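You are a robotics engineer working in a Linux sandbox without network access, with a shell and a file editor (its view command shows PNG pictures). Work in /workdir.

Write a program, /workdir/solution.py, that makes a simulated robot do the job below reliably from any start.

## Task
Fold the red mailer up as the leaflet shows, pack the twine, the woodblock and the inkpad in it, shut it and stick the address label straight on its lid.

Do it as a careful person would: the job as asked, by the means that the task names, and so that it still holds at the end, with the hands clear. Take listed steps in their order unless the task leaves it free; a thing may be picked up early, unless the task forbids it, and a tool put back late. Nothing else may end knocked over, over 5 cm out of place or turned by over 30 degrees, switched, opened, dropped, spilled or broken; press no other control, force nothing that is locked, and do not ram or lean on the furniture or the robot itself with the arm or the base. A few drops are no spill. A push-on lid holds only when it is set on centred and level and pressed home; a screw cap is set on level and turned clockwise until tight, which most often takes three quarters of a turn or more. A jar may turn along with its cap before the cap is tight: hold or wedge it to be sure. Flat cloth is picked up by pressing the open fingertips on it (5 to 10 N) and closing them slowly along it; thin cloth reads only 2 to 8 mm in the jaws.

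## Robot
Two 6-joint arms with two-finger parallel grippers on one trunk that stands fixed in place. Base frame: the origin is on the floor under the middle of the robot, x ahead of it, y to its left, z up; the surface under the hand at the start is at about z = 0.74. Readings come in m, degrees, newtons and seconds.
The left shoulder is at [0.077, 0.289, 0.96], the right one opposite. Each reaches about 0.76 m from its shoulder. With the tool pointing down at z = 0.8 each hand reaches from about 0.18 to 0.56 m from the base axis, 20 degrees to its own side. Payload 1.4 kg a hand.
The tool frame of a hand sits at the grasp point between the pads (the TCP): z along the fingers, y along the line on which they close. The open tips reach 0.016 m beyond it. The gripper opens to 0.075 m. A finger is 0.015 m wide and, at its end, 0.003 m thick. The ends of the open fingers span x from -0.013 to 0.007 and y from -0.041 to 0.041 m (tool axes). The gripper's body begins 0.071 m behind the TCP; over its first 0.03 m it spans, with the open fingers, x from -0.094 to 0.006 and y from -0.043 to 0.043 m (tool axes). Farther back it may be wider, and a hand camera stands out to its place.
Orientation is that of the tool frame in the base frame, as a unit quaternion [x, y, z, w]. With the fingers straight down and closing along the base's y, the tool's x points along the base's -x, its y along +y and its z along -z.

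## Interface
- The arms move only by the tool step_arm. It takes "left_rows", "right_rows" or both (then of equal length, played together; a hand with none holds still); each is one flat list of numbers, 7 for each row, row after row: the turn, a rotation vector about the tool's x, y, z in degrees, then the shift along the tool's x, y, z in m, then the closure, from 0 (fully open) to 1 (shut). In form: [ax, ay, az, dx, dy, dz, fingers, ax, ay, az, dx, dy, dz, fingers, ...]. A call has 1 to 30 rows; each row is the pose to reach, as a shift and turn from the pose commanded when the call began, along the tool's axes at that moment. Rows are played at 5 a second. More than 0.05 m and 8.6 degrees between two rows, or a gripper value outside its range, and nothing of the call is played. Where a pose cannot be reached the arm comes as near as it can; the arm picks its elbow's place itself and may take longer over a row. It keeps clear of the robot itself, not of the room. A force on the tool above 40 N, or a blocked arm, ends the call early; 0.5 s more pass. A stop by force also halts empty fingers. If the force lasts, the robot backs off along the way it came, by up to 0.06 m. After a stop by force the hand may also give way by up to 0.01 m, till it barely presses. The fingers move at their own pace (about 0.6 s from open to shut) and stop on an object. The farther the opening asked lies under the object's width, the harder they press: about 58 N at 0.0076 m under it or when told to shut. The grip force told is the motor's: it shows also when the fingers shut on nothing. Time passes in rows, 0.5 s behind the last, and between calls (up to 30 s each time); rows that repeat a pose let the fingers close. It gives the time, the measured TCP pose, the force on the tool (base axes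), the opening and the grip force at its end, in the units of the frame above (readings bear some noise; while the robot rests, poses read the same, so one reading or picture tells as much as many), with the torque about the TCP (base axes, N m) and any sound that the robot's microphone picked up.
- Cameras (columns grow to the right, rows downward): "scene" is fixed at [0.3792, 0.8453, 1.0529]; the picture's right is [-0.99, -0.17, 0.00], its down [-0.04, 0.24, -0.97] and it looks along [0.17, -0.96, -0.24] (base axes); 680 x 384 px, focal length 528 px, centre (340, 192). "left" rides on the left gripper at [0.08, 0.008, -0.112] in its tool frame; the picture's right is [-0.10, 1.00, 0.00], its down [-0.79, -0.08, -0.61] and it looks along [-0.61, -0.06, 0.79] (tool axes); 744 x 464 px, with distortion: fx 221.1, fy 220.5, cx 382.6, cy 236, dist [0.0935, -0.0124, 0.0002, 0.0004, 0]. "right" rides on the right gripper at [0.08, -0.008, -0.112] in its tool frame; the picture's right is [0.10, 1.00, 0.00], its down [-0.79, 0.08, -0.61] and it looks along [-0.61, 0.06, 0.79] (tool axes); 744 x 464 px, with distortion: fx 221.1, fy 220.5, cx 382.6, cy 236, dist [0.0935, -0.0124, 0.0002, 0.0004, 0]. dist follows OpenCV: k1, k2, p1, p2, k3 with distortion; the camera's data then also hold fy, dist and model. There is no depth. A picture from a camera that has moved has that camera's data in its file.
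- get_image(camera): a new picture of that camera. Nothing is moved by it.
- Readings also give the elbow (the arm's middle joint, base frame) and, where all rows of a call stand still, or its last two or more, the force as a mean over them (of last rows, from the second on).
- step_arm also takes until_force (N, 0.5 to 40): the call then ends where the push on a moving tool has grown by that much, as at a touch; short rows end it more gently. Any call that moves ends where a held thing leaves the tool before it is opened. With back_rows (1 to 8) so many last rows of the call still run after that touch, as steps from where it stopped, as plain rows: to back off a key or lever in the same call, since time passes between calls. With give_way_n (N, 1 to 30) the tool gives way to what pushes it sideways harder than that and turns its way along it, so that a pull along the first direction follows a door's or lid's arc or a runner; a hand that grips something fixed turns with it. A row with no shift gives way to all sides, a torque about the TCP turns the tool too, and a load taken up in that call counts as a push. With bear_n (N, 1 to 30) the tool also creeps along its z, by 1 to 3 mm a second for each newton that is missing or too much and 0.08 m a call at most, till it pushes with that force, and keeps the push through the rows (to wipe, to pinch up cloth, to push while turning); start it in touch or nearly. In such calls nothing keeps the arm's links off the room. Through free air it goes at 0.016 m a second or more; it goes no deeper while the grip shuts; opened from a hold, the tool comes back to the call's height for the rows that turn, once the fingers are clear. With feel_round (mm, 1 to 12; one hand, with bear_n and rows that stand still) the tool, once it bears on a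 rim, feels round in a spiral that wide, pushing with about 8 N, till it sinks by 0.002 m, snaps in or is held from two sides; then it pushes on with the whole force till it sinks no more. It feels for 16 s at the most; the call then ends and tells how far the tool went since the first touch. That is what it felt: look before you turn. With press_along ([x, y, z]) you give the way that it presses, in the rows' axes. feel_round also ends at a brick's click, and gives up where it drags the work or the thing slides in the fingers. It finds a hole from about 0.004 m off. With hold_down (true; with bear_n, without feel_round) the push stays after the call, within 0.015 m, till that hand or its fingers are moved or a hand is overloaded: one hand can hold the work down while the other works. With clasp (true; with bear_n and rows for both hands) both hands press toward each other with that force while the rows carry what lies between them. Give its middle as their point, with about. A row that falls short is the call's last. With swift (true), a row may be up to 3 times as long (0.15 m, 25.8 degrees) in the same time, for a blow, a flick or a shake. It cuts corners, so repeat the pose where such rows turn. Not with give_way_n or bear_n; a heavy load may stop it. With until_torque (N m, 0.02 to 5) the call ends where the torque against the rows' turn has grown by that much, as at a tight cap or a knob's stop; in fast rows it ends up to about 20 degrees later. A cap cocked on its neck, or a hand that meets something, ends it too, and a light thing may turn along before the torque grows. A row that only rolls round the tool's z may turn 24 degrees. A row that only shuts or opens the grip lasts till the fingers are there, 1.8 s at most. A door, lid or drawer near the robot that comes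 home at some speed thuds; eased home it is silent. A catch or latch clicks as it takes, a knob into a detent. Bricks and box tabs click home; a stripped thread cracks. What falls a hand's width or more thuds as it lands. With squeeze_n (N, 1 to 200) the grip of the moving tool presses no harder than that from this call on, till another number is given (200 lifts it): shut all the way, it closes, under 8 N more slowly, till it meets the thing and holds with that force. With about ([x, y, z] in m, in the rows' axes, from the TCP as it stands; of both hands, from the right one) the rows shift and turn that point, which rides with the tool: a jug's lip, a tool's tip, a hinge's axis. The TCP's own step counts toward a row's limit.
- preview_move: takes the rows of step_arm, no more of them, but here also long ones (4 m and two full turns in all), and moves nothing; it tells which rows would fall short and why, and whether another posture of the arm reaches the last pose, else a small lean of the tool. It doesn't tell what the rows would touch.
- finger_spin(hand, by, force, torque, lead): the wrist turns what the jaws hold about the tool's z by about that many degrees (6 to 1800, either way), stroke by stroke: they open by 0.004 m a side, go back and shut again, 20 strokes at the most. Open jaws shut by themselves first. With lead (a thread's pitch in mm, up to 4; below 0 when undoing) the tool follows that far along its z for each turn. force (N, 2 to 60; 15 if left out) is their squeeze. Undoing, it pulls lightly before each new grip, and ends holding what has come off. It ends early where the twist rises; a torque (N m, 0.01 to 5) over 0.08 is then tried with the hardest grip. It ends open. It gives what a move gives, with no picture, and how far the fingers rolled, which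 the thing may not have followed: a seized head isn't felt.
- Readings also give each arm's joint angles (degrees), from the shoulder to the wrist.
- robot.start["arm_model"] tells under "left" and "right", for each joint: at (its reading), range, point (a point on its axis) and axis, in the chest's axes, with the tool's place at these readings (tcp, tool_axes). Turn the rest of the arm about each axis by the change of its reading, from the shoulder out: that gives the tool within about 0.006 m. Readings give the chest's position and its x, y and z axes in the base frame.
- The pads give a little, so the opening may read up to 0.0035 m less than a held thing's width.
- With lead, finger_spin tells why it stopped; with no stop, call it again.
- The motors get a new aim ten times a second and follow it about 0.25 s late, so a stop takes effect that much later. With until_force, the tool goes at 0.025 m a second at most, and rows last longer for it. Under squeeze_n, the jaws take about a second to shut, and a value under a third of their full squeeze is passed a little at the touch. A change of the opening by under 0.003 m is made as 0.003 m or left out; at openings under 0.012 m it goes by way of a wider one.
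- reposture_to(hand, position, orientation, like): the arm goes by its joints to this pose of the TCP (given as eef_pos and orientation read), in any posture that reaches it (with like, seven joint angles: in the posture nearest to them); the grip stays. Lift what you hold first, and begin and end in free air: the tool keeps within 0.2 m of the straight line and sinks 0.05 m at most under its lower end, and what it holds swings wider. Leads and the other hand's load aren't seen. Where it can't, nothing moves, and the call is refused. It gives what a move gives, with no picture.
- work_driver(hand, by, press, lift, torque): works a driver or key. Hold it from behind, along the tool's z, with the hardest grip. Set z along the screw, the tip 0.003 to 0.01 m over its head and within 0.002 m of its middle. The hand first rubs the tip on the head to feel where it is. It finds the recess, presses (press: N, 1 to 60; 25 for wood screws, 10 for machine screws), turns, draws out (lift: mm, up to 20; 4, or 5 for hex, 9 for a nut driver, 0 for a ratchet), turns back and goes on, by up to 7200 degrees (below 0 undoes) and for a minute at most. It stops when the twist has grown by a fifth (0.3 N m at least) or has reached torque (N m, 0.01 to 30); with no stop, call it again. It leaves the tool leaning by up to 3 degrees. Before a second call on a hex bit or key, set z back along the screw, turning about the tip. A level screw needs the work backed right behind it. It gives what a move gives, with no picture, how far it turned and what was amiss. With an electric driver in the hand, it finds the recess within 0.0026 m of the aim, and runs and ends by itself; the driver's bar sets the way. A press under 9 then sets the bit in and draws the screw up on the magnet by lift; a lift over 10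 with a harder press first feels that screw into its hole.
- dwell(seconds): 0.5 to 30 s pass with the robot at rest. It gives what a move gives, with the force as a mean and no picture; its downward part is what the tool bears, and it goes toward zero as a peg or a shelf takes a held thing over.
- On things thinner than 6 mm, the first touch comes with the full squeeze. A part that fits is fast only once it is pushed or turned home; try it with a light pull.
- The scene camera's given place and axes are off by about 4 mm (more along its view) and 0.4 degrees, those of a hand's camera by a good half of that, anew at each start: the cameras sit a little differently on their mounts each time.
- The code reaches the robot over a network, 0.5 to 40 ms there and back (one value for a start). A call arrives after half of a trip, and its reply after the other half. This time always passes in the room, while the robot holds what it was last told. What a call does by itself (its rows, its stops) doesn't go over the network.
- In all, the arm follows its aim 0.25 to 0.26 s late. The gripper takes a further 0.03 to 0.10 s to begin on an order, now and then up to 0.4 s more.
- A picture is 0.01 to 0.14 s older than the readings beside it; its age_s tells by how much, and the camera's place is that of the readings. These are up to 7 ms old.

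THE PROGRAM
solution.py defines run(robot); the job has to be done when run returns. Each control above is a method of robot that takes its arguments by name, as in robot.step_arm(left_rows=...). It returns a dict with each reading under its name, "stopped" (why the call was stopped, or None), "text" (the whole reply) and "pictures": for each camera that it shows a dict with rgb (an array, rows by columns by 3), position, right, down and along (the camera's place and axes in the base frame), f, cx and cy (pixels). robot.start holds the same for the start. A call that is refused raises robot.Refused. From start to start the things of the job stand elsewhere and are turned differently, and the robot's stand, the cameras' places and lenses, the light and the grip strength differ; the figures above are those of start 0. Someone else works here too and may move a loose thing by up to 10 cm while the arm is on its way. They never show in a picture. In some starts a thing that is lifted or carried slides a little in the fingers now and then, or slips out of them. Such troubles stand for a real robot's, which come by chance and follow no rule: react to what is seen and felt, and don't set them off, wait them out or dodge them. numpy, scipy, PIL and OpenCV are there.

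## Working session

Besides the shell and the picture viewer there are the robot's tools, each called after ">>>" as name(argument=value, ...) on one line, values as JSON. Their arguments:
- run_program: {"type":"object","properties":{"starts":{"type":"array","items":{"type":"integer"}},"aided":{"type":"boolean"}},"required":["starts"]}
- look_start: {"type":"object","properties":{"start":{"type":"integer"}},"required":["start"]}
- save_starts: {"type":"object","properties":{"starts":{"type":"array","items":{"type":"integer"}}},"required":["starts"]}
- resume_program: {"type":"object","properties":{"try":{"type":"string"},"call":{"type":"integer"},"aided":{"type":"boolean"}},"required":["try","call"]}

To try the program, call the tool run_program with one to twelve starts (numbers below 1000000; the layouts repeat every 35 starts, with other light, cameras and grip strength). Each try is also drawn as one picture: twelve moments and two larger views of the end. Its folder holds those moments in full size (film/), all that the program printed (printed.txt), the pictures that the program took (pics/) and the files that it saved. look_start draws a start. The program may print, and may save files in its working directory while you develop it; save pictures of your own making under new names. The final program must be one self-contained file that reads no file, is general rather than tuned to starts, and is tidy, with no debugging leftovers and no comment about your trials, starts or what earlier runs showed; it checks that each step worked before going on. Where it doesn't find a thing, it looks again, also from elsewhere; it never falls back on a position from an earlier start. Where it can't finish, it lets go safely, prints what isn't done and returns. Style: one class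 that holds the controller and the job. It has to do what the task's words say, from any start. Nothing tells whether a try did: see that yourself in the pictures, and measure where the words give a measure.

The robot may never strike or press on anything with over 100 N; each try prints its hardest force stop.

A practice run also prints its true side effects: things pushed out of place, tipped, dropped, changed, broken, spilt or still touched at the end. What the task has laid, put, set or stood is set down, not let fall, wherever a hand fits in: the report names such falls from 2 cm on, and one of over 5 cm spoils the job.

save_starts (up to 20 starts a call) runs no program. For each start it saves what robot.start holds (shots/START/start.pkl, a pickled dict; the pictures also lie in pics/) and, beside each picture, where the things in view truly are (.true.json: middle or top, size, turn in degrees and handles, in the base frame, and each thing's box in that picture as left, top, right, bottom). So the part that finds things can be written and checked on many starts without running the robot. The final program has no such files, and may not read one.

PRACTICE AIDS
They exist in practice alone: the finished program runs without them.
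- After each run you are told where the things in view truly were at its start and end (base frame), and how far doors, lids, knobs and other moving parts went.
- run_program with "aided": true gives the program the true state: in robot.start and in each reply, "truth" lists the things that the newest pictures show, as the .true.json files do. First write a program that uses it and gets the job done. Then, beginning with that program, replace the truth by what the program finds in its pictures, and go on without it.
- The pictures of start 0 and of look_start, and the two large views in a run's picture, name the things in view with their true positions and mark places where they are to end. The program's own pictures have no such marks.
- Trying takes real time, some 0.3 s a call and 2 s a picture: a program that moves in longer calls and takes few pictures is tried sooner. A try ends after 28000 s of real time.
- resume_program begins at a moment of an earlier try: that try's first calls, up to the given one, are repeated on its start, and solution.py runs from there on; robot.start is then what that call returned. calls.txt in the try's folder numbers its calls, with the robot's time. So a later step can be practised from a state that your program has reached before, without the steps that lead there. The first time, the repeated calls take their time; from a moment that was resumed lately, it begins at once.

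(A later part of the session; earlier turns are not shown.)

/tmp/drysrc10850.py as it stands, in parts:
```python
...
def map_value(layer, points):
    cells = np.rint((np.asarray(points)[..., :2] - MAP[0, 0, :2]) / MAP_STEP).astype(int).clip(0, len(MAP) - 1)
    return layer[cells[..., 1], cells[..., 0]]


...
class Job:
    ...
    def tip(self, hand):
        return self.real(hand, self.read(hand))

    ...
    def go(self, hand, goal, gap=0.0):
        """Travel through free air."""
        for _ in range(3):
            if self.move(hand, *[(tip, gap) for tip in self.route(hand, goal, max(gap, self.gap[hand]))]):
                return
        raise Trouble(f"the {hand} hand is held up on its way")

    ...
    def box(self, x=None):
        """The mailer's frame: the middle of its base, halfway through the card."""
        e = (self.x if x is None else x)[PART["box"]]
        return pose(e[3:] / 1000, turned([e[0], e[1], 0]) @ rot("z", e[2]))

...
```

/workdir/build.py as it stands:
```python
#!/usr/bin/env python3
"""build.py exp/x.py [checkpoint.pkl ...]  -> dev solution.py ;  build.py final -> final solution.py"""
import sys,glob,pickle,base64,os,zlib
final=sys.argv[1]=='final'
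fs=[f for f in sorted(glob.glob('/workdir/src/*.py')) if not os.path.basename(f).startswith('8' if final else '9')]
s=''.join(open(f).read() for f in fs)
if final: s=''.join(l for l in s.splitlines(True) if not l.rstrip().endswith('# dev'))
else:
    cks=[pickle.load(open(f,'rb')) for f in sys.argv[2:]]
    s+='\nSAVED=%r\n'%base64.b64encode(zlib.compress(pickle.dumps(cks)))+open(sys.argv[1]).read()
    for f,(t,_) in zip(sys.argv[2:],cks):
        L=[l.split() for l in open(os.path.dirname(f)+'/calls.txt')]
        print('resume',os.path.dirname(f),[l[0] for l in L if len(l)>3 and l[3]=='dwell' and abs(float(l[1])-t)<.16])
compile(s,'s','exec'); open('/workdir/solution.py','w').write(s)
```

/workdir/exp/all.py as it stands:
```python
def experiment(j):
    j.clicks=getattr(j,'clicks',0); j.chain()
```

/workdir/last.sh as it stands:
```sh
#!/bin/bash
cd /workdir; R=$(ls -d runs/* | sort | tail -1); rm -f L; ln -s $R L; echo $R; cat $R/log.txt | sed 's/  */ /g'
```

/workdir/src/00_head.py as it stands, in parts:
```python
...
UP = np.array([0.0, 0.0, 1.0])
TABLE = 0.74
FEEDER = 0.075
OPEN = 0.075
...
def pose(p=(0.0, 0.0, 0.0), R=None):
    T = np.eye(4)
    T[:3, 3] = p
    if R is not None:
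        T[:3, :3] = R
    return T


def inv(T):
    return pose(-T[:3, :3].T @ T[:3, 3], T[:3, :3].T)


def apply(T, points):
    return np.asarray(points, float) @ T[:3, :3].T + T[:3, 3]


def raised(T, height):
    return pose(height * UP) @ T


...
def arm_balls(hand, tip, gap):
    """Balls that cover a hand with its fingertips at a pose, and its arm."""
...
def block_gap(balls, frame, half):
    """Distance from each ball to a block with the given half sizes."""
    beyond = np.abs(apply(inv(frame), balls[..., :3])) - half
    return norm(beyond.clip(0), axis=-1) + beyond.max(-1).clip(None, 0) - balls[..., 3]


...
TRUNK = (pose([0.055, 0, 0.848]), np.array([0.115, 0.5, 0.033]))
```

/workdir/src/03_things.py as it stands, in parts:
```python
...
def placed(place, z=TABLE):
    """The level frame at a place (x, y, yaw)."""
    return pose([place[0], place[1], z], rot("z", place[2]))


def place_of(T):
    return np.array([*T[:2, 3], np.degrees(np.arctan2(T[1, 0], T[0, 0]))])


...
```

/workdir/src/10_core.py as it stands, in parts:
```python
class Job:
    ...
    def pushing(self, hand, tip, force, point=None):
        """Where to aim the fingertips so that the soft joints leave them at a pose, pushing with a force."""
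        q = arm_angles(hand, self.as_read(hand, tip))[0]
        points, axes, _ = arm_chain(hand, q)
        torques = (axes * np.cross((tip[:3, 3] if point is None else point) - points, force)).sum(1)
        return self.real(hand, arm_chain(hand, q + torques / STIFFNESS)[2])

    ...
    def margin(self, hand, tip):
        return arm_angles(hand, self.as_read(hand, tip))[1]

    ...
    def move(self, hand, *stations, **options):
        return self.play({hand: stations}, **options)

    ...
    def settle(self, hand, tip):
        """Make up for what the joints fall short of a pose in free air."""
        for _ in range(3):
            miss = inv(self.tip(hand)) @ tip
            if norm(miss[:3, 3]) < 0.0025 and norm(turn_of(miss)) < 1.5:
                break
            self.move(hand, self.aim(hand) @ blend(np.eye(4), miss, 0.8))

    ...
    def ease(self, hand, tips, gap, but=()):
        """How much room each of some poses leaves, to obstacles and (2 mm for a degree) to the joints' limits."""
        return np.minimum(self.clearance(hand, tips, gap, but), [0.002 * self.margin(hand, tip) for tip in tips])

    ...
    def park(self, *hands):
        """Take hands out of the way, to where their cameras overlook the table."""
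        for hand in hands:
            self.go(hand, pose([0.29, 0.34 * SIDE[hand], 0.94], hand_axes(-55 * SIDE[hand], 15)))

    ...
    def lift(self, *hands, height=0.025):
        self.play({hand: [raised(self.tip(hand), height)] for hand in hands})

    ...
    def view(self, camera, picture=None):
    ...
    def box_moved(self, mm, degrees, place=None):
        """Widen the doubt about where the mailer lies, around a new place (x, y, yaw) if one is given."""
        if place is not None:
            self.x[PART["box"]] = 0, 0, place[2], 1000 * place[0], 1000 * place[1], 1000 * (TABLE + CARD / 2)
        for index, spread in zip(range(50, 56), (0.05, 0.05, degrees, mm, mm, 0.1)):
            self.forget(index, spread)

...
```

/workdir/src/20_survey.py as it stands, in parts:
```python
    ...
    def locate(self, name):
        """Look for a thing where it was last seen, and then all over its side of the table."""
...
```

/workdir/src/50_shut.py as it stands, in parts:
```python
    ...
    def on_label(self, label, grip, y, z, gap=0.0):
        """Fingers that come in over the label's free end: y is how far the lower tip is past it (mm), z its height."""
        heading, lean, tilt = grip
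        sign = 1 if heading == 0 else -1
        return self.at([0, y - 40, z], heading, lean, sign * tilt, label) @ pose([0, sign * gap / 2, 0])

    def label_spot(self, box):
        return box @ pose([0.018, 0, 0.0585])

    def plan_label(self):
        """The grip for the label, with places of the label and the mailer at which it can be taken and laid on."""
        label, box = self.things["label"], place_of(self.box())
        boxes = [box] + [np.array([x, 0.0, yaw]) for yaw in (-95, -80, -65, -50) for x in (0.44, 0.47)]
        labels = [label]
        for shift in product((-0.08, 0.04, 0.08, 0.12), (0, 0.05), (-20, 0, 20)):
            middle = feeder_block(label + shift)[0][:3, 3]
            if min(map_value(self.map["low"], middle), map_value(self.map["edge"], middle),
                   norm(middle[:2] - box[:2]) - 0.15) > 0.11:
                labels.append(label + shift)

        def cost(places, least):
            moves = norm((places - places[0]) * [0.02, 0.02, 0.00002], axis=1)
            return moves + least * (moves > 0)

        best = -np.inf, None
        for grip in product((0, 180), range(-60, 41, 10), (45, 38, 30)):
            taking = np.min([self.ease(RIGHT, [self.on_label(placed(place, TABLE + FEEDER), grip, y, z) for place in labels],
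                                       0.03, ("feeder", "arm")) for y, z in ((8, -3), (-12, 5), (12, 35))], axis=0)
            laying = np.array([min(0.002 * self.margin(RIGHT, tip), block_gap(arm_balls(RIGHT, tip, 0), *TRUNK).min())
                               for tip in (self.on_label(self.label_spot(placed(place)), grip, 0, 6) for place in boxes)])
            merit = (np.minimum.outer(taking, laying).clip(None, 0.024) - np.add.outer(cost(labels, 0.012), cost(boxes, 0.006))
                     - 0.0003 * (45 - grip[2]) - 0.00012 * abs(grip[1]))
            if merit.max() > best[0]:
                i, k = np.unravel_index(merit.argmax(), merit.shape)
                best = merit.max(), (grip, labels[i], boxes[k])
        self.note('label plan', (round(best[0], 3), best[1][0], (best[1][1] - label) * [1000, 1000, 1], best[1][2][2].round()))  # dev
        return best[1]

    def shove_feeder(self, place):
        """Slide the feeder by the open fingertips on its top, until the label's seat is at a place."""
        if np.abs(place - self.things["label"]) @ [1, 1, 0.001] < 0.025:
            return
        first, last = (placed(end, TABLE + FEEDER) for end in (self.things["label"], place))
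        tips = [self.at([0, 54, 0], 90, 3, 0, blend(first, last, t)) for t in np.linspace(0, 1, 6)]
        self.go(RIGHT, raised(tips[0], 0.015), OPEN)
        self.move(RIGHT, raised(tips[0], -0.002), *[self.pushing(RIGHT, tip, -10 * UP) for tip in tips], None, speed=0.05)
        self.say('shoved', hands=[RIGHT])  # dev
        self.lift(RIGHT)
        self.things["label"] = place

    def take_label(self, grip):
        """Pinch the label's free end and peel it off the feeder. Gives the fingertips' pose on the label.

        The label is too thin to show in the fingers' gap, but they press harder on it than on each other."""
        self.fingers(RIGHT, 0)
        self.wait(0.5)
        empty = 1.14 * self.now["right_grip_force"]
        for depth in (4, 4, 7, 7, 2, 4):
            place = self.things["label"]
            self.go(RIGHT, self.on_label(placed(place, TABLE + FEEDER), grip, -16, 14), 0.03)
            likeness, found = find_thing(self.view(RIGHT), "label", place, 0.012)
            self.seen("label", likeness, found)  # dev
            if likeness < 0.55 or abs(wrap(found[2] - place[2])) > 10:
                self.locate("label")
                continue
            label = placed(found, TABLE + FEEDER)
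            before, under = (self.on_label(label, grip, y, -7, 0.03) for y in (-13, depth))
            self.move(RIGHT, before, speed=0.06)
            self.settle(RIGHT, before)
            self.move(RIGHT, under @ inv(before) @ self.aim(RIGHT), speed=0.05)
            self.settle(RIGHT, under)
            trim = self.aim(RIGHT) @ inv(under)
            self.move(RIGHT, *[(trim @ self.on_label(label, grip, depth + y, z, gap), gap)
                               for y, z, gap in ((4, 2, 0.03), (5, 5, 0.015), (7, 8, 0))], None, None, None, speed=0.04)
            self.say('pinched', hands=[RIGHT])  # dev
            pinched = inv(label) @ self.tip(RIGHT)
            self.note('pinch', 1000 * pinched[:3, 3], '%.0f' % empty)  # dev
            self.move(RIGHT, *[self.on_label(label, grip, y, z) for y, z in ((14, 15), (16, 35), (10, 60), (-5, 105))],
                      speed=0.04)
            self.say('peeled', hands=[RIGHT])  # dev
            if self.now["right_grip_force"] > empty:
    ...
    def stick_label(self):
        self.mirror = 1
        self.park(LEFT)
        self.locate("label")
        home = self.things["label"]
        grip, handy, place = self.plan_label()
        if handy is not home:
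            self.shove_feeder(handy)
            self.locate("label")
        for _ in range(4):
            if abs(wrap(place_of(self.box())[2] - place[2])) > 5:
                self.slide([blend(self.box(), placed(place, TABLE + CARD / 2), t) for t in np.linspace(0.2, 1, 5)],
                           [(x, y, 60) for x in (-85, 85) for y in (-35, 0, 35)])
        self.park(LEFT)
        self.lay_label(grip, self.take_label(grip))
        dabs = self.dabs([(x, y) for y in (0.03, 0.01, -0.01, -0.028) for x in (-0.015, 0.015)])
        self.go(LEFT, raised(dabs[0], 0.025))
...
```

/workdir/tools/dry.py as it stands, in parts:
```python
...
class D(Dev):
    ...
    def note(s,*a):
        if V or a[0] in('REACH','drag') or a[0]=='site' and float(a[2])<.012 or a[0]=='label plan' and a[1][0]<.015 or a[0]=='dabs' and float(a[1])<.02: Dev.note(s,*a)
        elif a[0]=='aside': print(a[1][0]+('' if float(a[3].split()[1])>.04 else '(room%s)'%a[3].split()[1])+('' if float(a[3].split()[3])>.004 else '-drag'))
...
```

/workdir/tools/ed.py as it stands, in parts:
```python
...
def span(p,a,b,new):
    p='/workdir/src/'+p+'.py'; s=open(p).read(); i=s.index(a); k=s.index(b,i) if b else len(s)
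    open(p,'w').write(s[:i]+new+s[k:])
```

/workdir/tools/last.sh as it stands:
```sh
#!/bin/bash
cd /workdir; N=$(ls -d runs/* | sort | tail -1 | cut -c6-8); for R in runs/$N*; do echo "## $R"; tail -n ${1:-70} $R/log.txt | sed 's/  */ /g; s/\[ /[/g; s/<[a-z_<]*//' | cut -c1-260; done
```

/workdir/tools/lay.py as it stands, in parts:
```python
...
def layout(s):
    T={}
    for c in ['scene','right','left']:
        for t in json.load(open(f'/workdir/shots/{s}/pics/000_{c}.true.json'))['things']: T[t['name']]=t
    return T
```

>>> resume_program(try="runs/066_start20", call=412, aided=true)

```text
start 20: the program ran to its end; ended at 713 s after 33 calls; force stops 0; side effects: none; picture: runs/070_start20/film.png
truly, at the start (base frame, m): red mailer middle [0.342, -0.207, 0.741], turned -93.0 degrees; twine middle [0.48, 0.134, 0.749], turned -164.0 degrees; red mailer inside top [0.346, -0.207, 0.743], turned -93.0 degrees; woodblock middle [0.263, 0.134, 0.749], turned -42.0 degrees; inkpad middle [0.42, 0.067, 0.749], turned 165.0 degrees; address label middle [0.237, -0.465, 0.815], turned -110.0 degrees; red mailer front wall middle [0.257, -0.203, 0.741], turned to 0.0 degrees (shut 90.0, open 0.0); red mailer right outer wall middle [0.337, -0.324, 0.741], turned to -0.0 degrees (shut 90.0, open 0.0); red mailer right front ear middle [0.253, -0.313, 0.741], turned to -0.0 degrees (shut 90.0, open 0.0); red mailer back wall middle [0.428, -0.211, 0.741], turned to -0.0 degrees (shut 90.0, open 0.0); red mailer right wall top middle [0.335, -0.356, 0.741], turned to 0.0 degrees (shut 90.0, open 0.0); red mailer right back ear middle [0.421, -0.32, 0.741], turned to 0.0 degrees (shut 90.0, open 0.0); red mailer left outer wall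 middle [0.347, -0.089, 0.741], turned to -0.0 degrees (shut 90.0, open 0.0); red mailer left front ear middle [0.263, -0.093, 0.741], turned to -0.0 degrees (shut 90.0, open 0.0); red mailer right inner wall middle [0.334, -0.388, 0.741], turned to 0.0 degrees (shut 90.0, open 0.0); red mailer left back ear middle [0.431, -0.101, 0.741], turned to 0.0 degrees (shut 90.0, open 0.0)
truly, at the end (base frame, m): address label middle [0.237, -0.465, 0.815], turned -110.0 degrees; label feeder middle [0.277, -0.479, 0.777], turned -110.0 degrees; red mailer left wall top middle [0.44, 0.047, 0.8], turned to 82.9 degrees (shut 90.0, open 0.0); red mailer left outer wall middle [0.441, 0.05, 0.771], turned to 89.6 degrees (shut 90.0, open 0.0); red mailer left inner wall middle [0.44, 0.043, 0.772], turned to 96.4 degrees (shut 90.0, open 0.0); folded red t-shirt middle [0.345, -0.745, 0.771], turned -89.0 degrees; folded red t-shirt middle [0.355, -0.741, 0.75], turned -91.0 degrees; red mailer right wall top middle [0.429, -0.123, 0.8], turned to 79.2 degrees (shut 90.0, open 0.0); red mailer right outer wall middle [0.428, -0.126, 0.771], turned to 89.6 degrees (shut 90.0, open 0.0); red mailer front wall middle [0.378, -0.034, 0.77], turned to 89.4 degrees (shut 90.0, open 0.0); red mailer lid middle [0.435, -0.038, 0.797], turned to 91.4 degrees (shut 90.0, open 0.0)
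truly, parts that move: red mailer front wall turns from 90 (shut) to 0 (open) degrees: 0 at the start, 0 to 89.4 on the way, 89.4 at the end; red mailer right outer wall turns from 90 (shut) to 0 (open) degrees: -0 at the start, -0 to 89.6 on the way, 89.6 at the end; red mailer right front ear turns from 90 (shut) to 0 (open) degrees: -0 at the start, -0 to 89.5 on the way, 89.5 at the end; red mailer back wall turns from 90 (shut) to 0 (open) degrees: -0 at the start, -0 to 91 on the way, 91 at the end; red mailer right wall top turns from 90 (shut) to 0 (open) degrees: 0 at the start, 0 to 79.2 on the way, 79.2 at the end; red mailer right back ear turns from 90 (shut) to 0 (open) degrees: 0 at the start, 0 to 0 on the way, 0 at the end; red mailer left outer wall turns from 90 (shut) to 0 (open) degrees: -0 at the start, -0 to 89.6 on the way, 89.6 at the end; red mailer left front ear turns from 90 (shut) to 0 (open) degrees: -0 at the start, -0 to 89.5 on the way, 89.5 at the end
```

```bash
cd /workdir; bash tools/last.sh
```

```text
## runs/070_start20
[659] ===== 12 stick the label on real 0
[670] seen label 0.73 [234 -463] err [-3 2] -1 z815 tilt0
[670] label plan (np.float64(0.008), (180, -10, 45), array([120, 0, -20]), np.float64(-94.0))
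[685] shoved: front 89 lid 91 tuck 88 Lfe 90 Louter 90 Ltop 83 Linner 96 Router 90 Rtop 79 Rinner 100 |r [465 -6 68] F[-2 -5 1] g75.1/0
[688] seen label 0.61 [279 -483] err [42 -18] 175 z815 tilt0
[691] seen label 0.80 [236 -463] err [-1 2] -1 z815 tilt0
[693] seen label 0.51 [360 -527] err [123 -62] -72 z815 tilt0
[696] seen label 0.48 [316 -490] err [80 -24] 173 z815 tilt0
[699] seen label 0.82 [237 -464] err [-0 1] -1 z815 tilt0
[701] seen label 0.84 [235 -462] err [-2 3] 0 z815 tilt0
[705] REACH right [-38 -97 183 50 89 -105] -9.373782655224161 take_label
 !![709] right hand out of reach, : row 18 (row 18: the arm would meet the robot's body; short by 0.003 m and 2.0 degrees) take_label
[710] REACH right [-38 -97 183 50 89 -105] -9.373782655224161 take_label
 !![710] right hand out of reach, : row 1 (row 1: the arm would meet the robot's body; short by 0.008 m and 4.0 degrees) take_label
[711] REACH right [-38 -97 183 50 89 -105] -9.373782655224161 take_label
 !![712] right hand out of reach, : row 1 (row 1: the arm would meet the robot's body; short by 0.009 m and 4.0 degrees) take_label
[713] EXC Trouble('the right hand is held up on its way') ['stick_label: self.lay_label(grip, self.take_label(grip))', 'take_label: self.go(RIGHT, self.on_label(placed(place, TABLE + FEEDER), ', 'go: raise Trouble(f"the {hand} hand is held up on its way")']
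[713] END real 54: front 89 lid 91 tuck 88 Lfe 90 Louter 90 Ltop 83 Linner 96 Router 90 Rtop 79 Rinner 100 Rwing 102 
 rel twi [19 22 12] -126 t0 woo [-31 -3 12] 87 t0 ink [22 -28 12] 0 t0 add [440 -167 75] -16 t0
```

```bash
cd /workdir; cat > exp/t2.py <<'E'
def experiment(j):
    j.clicks=4; j.mirror=1; j.park(LEFT); j.locate('label')
    def rep(tag):
        j.view(RIGHT); f=j.TT['label feeder']; L=placed(j.things['label'],TABLE+FEEDER)
        j.note(tag,1000*np.array(f['centre']),f['yaw'],f['tilt'],'tip',1000*(inv(L)@j.tip(RIGHT))[:3,3],'F',np.array(j.now['right_contact_force'])@L[:3,:3])
    L=placed(j.things['label'],TABLE+FEEDER)
    at=lambda y,z=0,lean=3: j.at([0,y,z],90,lean,0,L)
    j.go(RIGHT,at(50,15),OPEN); j.move(RIGHT,at(50,-2),speed=.05)
    for y,f in ((50,12),(60,12),(60,28),(70,28),(80,28),(90,28)):
        j.move(RIGHT,j.pushing(RIGHT,at(y),-f*UP),None,speed=.05); rep((y,f))
    j.lift(RIGHT); j.locate('label'); L=placed(j.things['label'],TABLE+FEEDER)
    j.go(RIGHT,at(-34,12,10),OPEN); j.settle(RIGHT,at(-34,12,10)); rep('above')
    for y in (-34,-15,0,20,50,80):
        j.move(RIGHT,at(y,-12,10),None,speed=.05); rep(y)
    j.move(RIGHT,at(60,-12,10),at(60,30,10)); j.locate('label')
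E
python3 build.py exp/t2.py runs/066_start20/ck_12.pkl
```

```text
resume runs/066_start20 ['412']
```

>>> resume_program(try="runs/066_start20", call=412, aided=true)

```text
start 20: the program ran to its end; ended at 700 s after 40 calls; force stops 0; side effects: none; picture: runs/071_start20/film.png
truly, at the start (base frame, m): red mailer middle [0.342, -0.207, 0.741], turned -93.0 degrees; twine middle [0.48, 0.134, 0.749], turned -164.0 degrees; red mailer inside top [0.346, -0.207, 0.743], turned -93.0 degrees; woodblock middle [0.263, 0.134, 0.749], turned -42.0 degrees; inkpad middle [0.42, 0.067, 0.749], turned 165.0 degrees; address label middle [0.237, -0.465, 0.815], turned -110.0 degrees; red mailer front wall middle [0.257, -0.203, 0.741], turned to 0.0 degrees (shut 90.0, open 0.0); red mailer right outer wall middle [0.337, -0.324, 0.741], turned to -0.0 degrees (shut 90.0, open 0.0); red mailer right front ear middle [0.253, -0.313, 0.741], turned to -0.0 degrees (shut 90.0, open 0.0); red mailer back wall middle [0.428, -0.211, 0.741], turned to -0.0 degrees (shut 90.0, open 0.0); red mailer right wall top middle [0.335, -0.356, 0.741], turned to 0.0 degrees (shut 90.0, open 0.0); red mailer right back ear middle [0.421, -0.32, 0.741], turned to 0.0 degrees (shut 90.0, open 0.0); red mailer left outer wall middle [0.347, -0.089, 0.741], turned to -0.0 degrees (shut 90.0, open 0.0); red mailer left front ear middle [0.263, -0.093, 0.741], turned to -0.0 degrees (shut 90.0, open 0.0); red mailer right inner wall middle [0.334, -0.388, 0.741], turned to 0.0 degrees (shut 90.0, open 0.0); red mailer left back ear middle [0.431, -0.101, 0.741], turned to 0.0 degrees (shut 90.0, open 0.0)
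truly, at the end (base frame, m): red mailer middle [0.434, -0.038, 0.741], turned -94.0 degrees; red mailer inside top [0.438, -0.038, 0.743], turned -94.0 degrees; address label middle [0.26, -0.471, 0.815], turned -110.0 degrees; label feeder middle [0.301, -0.486, 0.777], turned -110.0 degrees; red mailer left wall top middle [0.44, 0.047, 0.8], turned to 82.9 degrees (shut 90.0, open 0.0); red mailer left outer wall middle [0.441, 0.05, 0.771], turned to 89.6 degrees (shut 90.0, open 0.0); red mailer left inner wall middle [0.44, 0.043, 0.772], turned to 96.4 degrees (shut 90.0, open 0.0); folded red t-shirt middle [0.345, -0.745, 0.771], turned -89.0 degrees; folded red t-shirt middle [0.355, -0.741, 0.75], turned -91.0 degrees; red mailer front wall middle [0.378, -0.034, 0.77], turned to 89.4 degrees (shut 90.0, open 0.0); red mailer right wall top middle [0.429, -0.123, 0.8], turned to 79.2 degrees (shut 90.0, open 0.0); red mailer lid middle [0.435, -0.038, 0.797], turned to 91.4 degrees (shut 90.0, open 0.0); red mailer right front ear middle [0.397, -0.121, 0.769], turned to 89.5 degrees (shut 90.0, open 0.0); red mailer right outer wall middle [0.428, -0.126, 0.771], turned to 89.6 degrees (shut 90.0, open 0.0)
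truly, parts that move: red mailer front wall turns from 90 (shut) to 0 (open) degrees: 0 at the start, 0 to 89.4 on the way, 89.4 at the end; red mailer right outer wall turns from 90 (shut) to 0 (open) degrees: -0 at the start, -0 to 89.6 on the way, 89.6 at the end; red mailer right front ear turns from 90 (shut) to 0 (open) degrees: -0 at the start, -0 to 89.5 on the way, 89.5 at the end; red mailer back wall turns from 90 (shut) to 0 (open) degrees: -0 at the start, -0 to 91 on the way, 91 at the end; red mailer right wall top turns from 90 (shut) to 0 (open) degrees: 0 at the start, 0 to 79.2 on the way, 79.2 at the end; red mailer right back ear turns from 90 (shut) to 0 (open) degrees: 0 at the start, 0 to 0 on the way, 0 at the end; red mailer left outer wall turns from 90 (shut) to 0 (open) degrees: -0 at the start, -0 to 89.6 on the way, 89.6 at the end; red mailer left front ear turns from 90 (shut) to 0 (open) degrees: -0 at the start, -0 to 89.5 on the way, 89.5 at the end
```

```bash
cd /workdir; bash tools/last.sh
```

```text
## runs/071_start20
[670] seen label 0.72 [234 -463] err [-3 2] -1 z815 tilt0
[676] (50, 12) [277 -479 777] -110.0 0 tip [-1 50 -1] F [-1 1 12]
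[677] (60, 12) [277 -479 777] -110.0 0 tip [-1 51 -1] F [-2 -4 10]
[678] (60, 28) [277 -479 777] -110.0 0 tip [-1 50 -2] F [0 0 25]
[679] (70, 28) [277 -479 777] -110.0 0 tip [-1 51 -2] F [1 -3 24]
[680] (80, 28) [277 -479 777] -110.0 0 tip [-1 52 -2] F [4 -5 20]
[681] (90, 28) [277 -479 777] -110.0 0 tip [-1 53 -1] F [4 -7 18]
[685] seen label 0.86 [234 -462] err [-3 3] 0 z815 tilt0
[687] above [277 -479 777] -110.0 0 tip [-0 -35 12] F [0 -0 0]
[689] -34 [277 -479 777] -110.0 0 tip [-1 -35 -11] F [-0 -1 1]
[690] -15 [277 -479 777] -110.0 0 tip [-1 -27 -11] F [1 -5 4]
[691] 0 [277 -479 777] -110.0 0 tip [-1 -26 -10] F [2 -7 6]
[692] 20 [277 -479 777] -110.0 0 tip [-1 -25 -9] F [3 -11 1]
[694] 50 [281 -479 777] -110.0 0 tip [-3 -18 -6] F [2 -16 3]
[696] 80 [300 -486 777] -110.0 0 tip [-4 4 -3] F [0 -16 7]
[699] seen label 0.88 [258 -470] err [-2 2] -1 z815 tilt0
[699] END real 45: front 89 lid 91 tuck 88 Lfe 90 Louter 90 Ltop 83 Linner 96 Rfe 90 Router 90 Rtop 79 
 rel twi [19 22 12] -126 t0 woo [-31 -3 12] 87 t0 ink [22 -28 12] 0 t0 add [444 -143 75] -16 t0
```

```bash
cd /workdir; python3 - <<'E'
from tools.lk import *
from tools.lay import layout
import tools.lk as lk
j=Job(lk._R()); j.box_moved(1,1,(.43,0,-95))
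for n in range(35):
    T=layout(n)['address label']; lab=np.array([*T['centre'][:2],T['yaw']]); out=[]
    for d in (0,.04,.07,.1):
        L=placed(lab,TABLE+FEEDER)@pose([0,d,0]); G=list(product((0,180),range(-60,41,10),(45,38,30)))
        e=np.min([j.ease(RIGHT,[j.on_label(L,g,y,z) for g in G],.03,('feeder','arm')) for y,z in ((8,-3),(-12,5),(12,35))],0)
        m=e.clip(None,.024)-[.0003*(45-g[2])+.00012*abs(g[1]) for g in G]; out.append('%.0f/%.0f %s'%(1000*m.max(),1000*e[m.argmax()],G[m.argmax()]))
        if m.max()>.02 and d==0: break
    if len(out)>1: print(n,lab*[1000,1000,1],*out)
E
```

```text
4 [246 -386 -96] -34/-30 (180, 0, 30) -1/11 (180, -60, 30) 15/23 (180, -50, 38) 20/24 (0, -10, 38)
20 [237 -465 -110] -23/-16 (180, -60, 45) 9/19 (180, -60, 38) 18/26 (180, -50, 45) 20/28 (180, 0, 30)
33 [79 -589 -140] 18/23 (0, -40, 45) 22/25 (0, -20, 45) 22/26 (0, -20, 45) 23/25 (0, -10, 45)
```

```bash
cd /workdir; python3 - <<'E'
from tools.ed import *
span('50_shut','    def plan_label(','    def take_label(','''    def plan_label(self):
        """The grip for the label, how far the feeder must move to allow it, and the mailer's place for laying it on."""
        label, here = placed(self.things["label"], TABLE + FEEDER), place_of(self.box())
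        places = np.array([here] + [(x, 0, yaw) for yaw in (-95, -80, -65, -50) for x in (0.44, 0.47)])
        shoves = np.array([0] + [far for far in (0.06, 0.11)
                                 if map_value(self.map["low"], apply(label, [0, far + 0.045, 0])) > 0.08])
        cost = np.add.outer(0.014 * (shoves > 0), 0.006 * (places != here).any(1) + 0.00002 * np.abs(places - here)[:, 2])
        best = -np.inf, None
        for grip in product((0, 180), range(-60, 41, 10), (45, 38, 30)):
            taking = np.min([self.ease(RIGHT, [self.on_label(label, grip, y + 1000 * far, z) for far in shoves], 0.03,
                                       ("feeder", "arm")) for y, z in ((8, -3), (-12, 5), (12, 35))], axis=0)
            laying = [min(0.002 * self.margin(RIGHT, tip), block_gap(arm_balls(RIGHT, tip, 0), *TRUNK).min())
                      for tip in (self.on_label(self.label_spot(placed(place)), grip, 0, 6) for place in places)]
            merit = np.minimum.outer(taking, laying).clip(None, 0.024) - cost - 0.0003 * (45 - grip[2]) - 0.00012 * abs(grip[1])
            if merit.max() > best[0]:
                i, k = np.unravel_index(merit.argmax(), merit.shape)
                best = merit.max(), (grip, shoves[i], places[k])
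        self.note('label plan', (round(best[0], 3), *best[1][:2], best[1][2][2].round()))  # dev
        return best[1]

    def shove_feeder(self, far):
        """Push the feeder along the label's length, with the open fingers astride the label. Gives how far it went."""
        label, way = placed(self.things["label"], TABLE + FEEDER), np.sign(far)
        along, touch = way * label[:3, 1], self.at([0, 38 - 66 * way, -16], 90, 8 * way, 0, label)
        before = pose(-0.012 * along) @ touch
        self.go(RIGHT, raised(before, 0.03), OPEN)
        self.settle(RIGHT, raised(before, 0.03))
        self.move(RIGHT, before, speed=0.05)
        for force in (12, 17, 22):
            self.move(RIGHT, self.pushing(RIGHT, pose(abs(far) * along) @ touch, force * along), None, speed=0.04)
            went = (self.tip(RIGHT) - touch)[:3, 3] @ along
            self.note('shoved %.3f' % went, 1000 * (inv(label) @ self.tip(RIGHT))[:3, 3], self.now['right_contact_force'])  # dev
            if went > abs(far) - 0.015:
                break
        self.move(RIGHT, *[pose(height * UP - 0.01 * along) @ self.tip(RIGHT) for height in (0, 0.05)], speed=0.08)
        self.things["label"] = place_of(pose(went * along) @ label)
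        return went

''')
sub('50_shut',("""        home = self.things["label"]
        grip, handy, place = self.plan_label()
        if handy is not home:
            self.shove_feeder(handy)
""","""        grip, shove, place = self.plan_label()
        if shove:
            shove = self.shove_feeder(shove)
"""),("""        if handy is not home:
            self.shove_feeder(home)
""","""        if shove:
            self.shove_feeder(-shove)
"""))
E
python3 build.py exp/all.py runs/066_start20/ck_12.pkl runs/068_start15/ck_12.pkl runs/068_start8/ck_09.pkl
```

```text
resume runs/066_start20 ['412']
resume runs/068_start15 ['444']
resume runs/068_start8 ['328']
```

>>> resume_program(try="runs/066_start20", call=412, aided=true)

```text
start 20: the program ran to its end; ended at 788 s after 65 calls; force stops 0; side effects: kit label feed is still touched; picture: runs/072_start20/film.png
truly, at the start (base frame, m): red mailer middle [0.342, -0.207, 0.741], turned -93.0 degrees; twine middle [0.48, 0.134, 0.749], turned -164.0 degrees; red mailer inside top [0.346, -0.207, 0.743], turned -93.0 degrees; woodblock middle [0.263, 0.134, 0.749], turned -42.0 degrees; inkpad middle [0.42, 0.067, 0.749], turned 165.0 degrees; address label middle [0.237, -0.465, 0.815], turned -110.0 degrees; red mailer front wall middle [0.257, -0.203, 0.741], turned to 0.0 degrees (shut 90.0, open 0.0); red mailer right outer wall middle [0.337, -0.324, 0.741], turned to -0.0 degrees (shut 90.0, open 0.0); red mailer right front ear middle [0.253, -0.313, 0.741], turned to -0.0 degrees (shut 90.0, open 0.0); red mailer back wall middle [0.428, -0.211, 0.741], turned to -0.0 degrees (shut 90.0, open 0.0); red mailer right wall top middle [0.335, -0.356, 0.741], turned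 to 0.0 degrees (shut 90.0, open 0.0); red mailer right back ear middle [0.421, -0.32, 0.741], turned to 0.0 degrees (shut 90.0, open 0.0); red mailer left outer wall middle [0.347, -0.089, 0.741], turned to -0.0 degrees (shut 90.0, open 0.0); red mailer left front ear middle [0.263, -0.093, 0.741], turned to -0.0 degrees (shut 90.0, open 0.0); red mailer right inner wall middle [0.334, -0.388, 0.741], turned to 0.0 degrees (shut 90.0, open 0.0); red mailer left back ear middle [0.431, -0.101, 0.741], turned to 0.0 degrees (shut 90.0, open 0.0)
truly, at the end (base frame, m): address label middle [0.428, -0.06, 0.799], turned -93.0 degrees; label feeder middle [0.214, -0.455, 0.777], turned -111.0 degrees; red mailer right wall top middle [0.426, -0.123, 0.8], turned to 79.2 degrees (shut 90.0, open 0.0); red mailer right outer wall middle [0.426, -0.126, 0.771], turned to 89.6 degrees (shut 90.0, open 0.0); red mailer left wall top middle [0.437, 0.047, 0.8], turned to 82.9 degrees (shut 90.0, open 0.0); red mailer front wall middle [0.375, -0.034, 0.77], turned to 89.4 degrees (shut 90.0, open 0.0); red mailer lid middle [0.433, -0.038, 0.797], turned to 91.5 degrees (shut 90.0, open 0.0); red mailer left outer wall middle [0.438, 0.05, 0.771], turned to 89.6 degrees (shut 90.0, open 0.0); red mailer left inner wall middle [0.437, 0.043, 0.772], turned to 96.4 degrees (shut 90.0, open 0.0); folded red t-shirt middle [0.345, -0.745, 0.771], turned -89.0 degrees; folded red t-shirt middle [0.355, -0.741, 0.75], turned -91.0 degrees
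truly, parts that move: red mailer front wall turns from 90 (shut) to 0 (open) degrees: 0 at the start, 0 to 89.4 on the way, 89.4 at the end; red mailer right outer wall turns from 90 (shut) to 0 (open) degrees: -0 at the start, -0 to 89.6 on the way, 89.6 at the end; red mailer right front ear turns from 90 (shut) to 0 (open) degrees: -0 at the start, -0 to 89.5 on the way, 89.5 at the end; red mailer back wall turns from 90 (shut) to 0 (open) degrees: -0 at the start, -0 to 91.1 on the way, 90.9 at the end; red mailer right wall top turns from 90 (shut) to 0 (open) degrees: 0 at the start, 0 to 79.2 on the way, 79.2 at the end; red mailer right back ear turns from 90 (shut) to 0 (open) degrees: 0 at the start, 0 to 0 on the way, 0 at the end; red mailer left outer wall turns from 90 (shut) to 0 (open) degrees: -0 at the start, -0 to 89.6 on the way, 89.6 at the end; red mailer left front ear turns from 90 (shut) to 0 (open) degrees: -0 at the start, -0 to 89.5 on the way, 89.5 at the end
```

```bash
cd /workdir; bash tools/last.sh
```

```text
## runs/072_start20
[659] ===== 12 stick the label on real 0
[670] seen label 0.73 [234 -463] err [-3 2] -1 z815 tilt0
[670] label plan (np.float64(0.006), (180, 0, 30), np.float64(0.11), np.float64(-94.0))
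[682] shoved 0.063 [-5 35 -6] [-19.4, 7.4, 13.2]
 !![683] stopped in row 4 (right hand): the arm was blocked (hand on something outside); shove_feeder
[685] shoved 0.057 [-4 29 -4] [1.3, -0.7, 0.6]
[689] shoved 0.143 [2 115 0] [-9.6, 5.4, 25.1]
[693] seen label 0.65 [314 -491] err [24 -9] -180 z815 tilt0
[695] seen label 0.82 [289 -482] err [-1 0] 0 z815 tilt0
[704] seen label 0.83 [290 -480] err [0 2] 1 z815 tilt0
[708] pinched: front 89 lid 91 tuck 88 Lfe 90 Louter 90 Ltop 83 Linner 96 Router 90 Rtop 79 Rinner 100 |r [447 -137 84] F[-0 1 0] g0.3/55
[708] pinch [1 -26 10] 44
[712] peeled: |r [441 -155 179] F[-1 0 -3] g0.3/55
[722] laid: back 91 Rfe 90 Rwing 102 |r [20 -26 67] F[0 1 0] g0.3/55
[722] dabs 0.022
[730] pinned: |l [19 15 60] F[2 3 10] g0.0/42 |r [22 -24 67] F[-1 1 1] g0.3/54
[739] dabs 0.060
[756] dabbed: Lwing 103 
[760] seen label 0.97 [427 -59] err [-1 1] 179 z799 tilt2
[772] shoved 0.107 [2 -3 -22] [13.8, -6.0, 10.0]
[774] shoved 0.129 [1 -25 -22] [15.8, -6.3, 2.7]
[788] DONE
[788] END real 208: front 89 back 91 lid 92 tuck 88 Louter 90 Ltop 83 Linner 96 Router 90 Rtop 79 Rinner 100 
 rel twi [19 24 12] -126 t0 woo [-31 -1 12] 87 t0 ink [22 -26 12] 0 t0 add [22 -2 59] 1 t2
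```

```bash
cd /workdir; python3 - <<'E'
from tools.ed import *
sub('50_shut',("""        shoves = np.array([0] + [far for far in (0.06, 0.11)
                                 if map_value(self.map["low"], apply(label, [0, far + 0.045, 0])) > 0.08])
        cost = np.add.outer(0.014 *""","""        shoves = np.array([0, 0.06] if map_value(self.map["low"], apply(label, [0, 0.105, 0])) > 0.08 else [0])
        cost = np.add.outer(0.008 *"""),
(" astride the label. Gives how far it went."," astride the label."),
("""        self.locate("label")
        grip, shove, place = self.plan_label()
        if shove:
            shove = self.shove_feeder(shove)
            self.locate("label")
""","""        self.locate("label")
        home = placed(self.things["label"])
        for _ in range(3):
            grip, shove, place = self.plan_label()
            if not shove:
                break
            self.shove_feeder(shove)
            self.locate("label")
        shoved = (inv(home) @ placed(self.things["label"]))[1, 3]
"""),("""        if shove:
            self.shove_feeder(-shove)
""","""        if shoved > 0.015:
            self.shove_feeder(-shoved)
"""))
span('50_shut','        self.move(RIGHT, before, speed=0.05)\n        for force','    def take_label','''        self.move(RIGHT, before, self.pushing(RIGHT, pose((abs(far) + 0.035) * along) @ touch, 12 * along), None, speed=0.04)
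        self.note('shoved', 1000 * (inv(label) @ self.tip(RIGHT))[:3, 3], self.now['right_contact_force'])  # dev
        self.things["label"] = place_of(pose((self.tip(RIGHT) - touch)[:3, 3] @ along * along) @ label)
        self.move(RIGHT, *[pose(height * UP - 0.01 * along) @ self.tip(RIGHT) for height in (0, 0.05)], speed=0.08)

''')
E
python3 build.py exp/all.py
```

```text
(no output)
```

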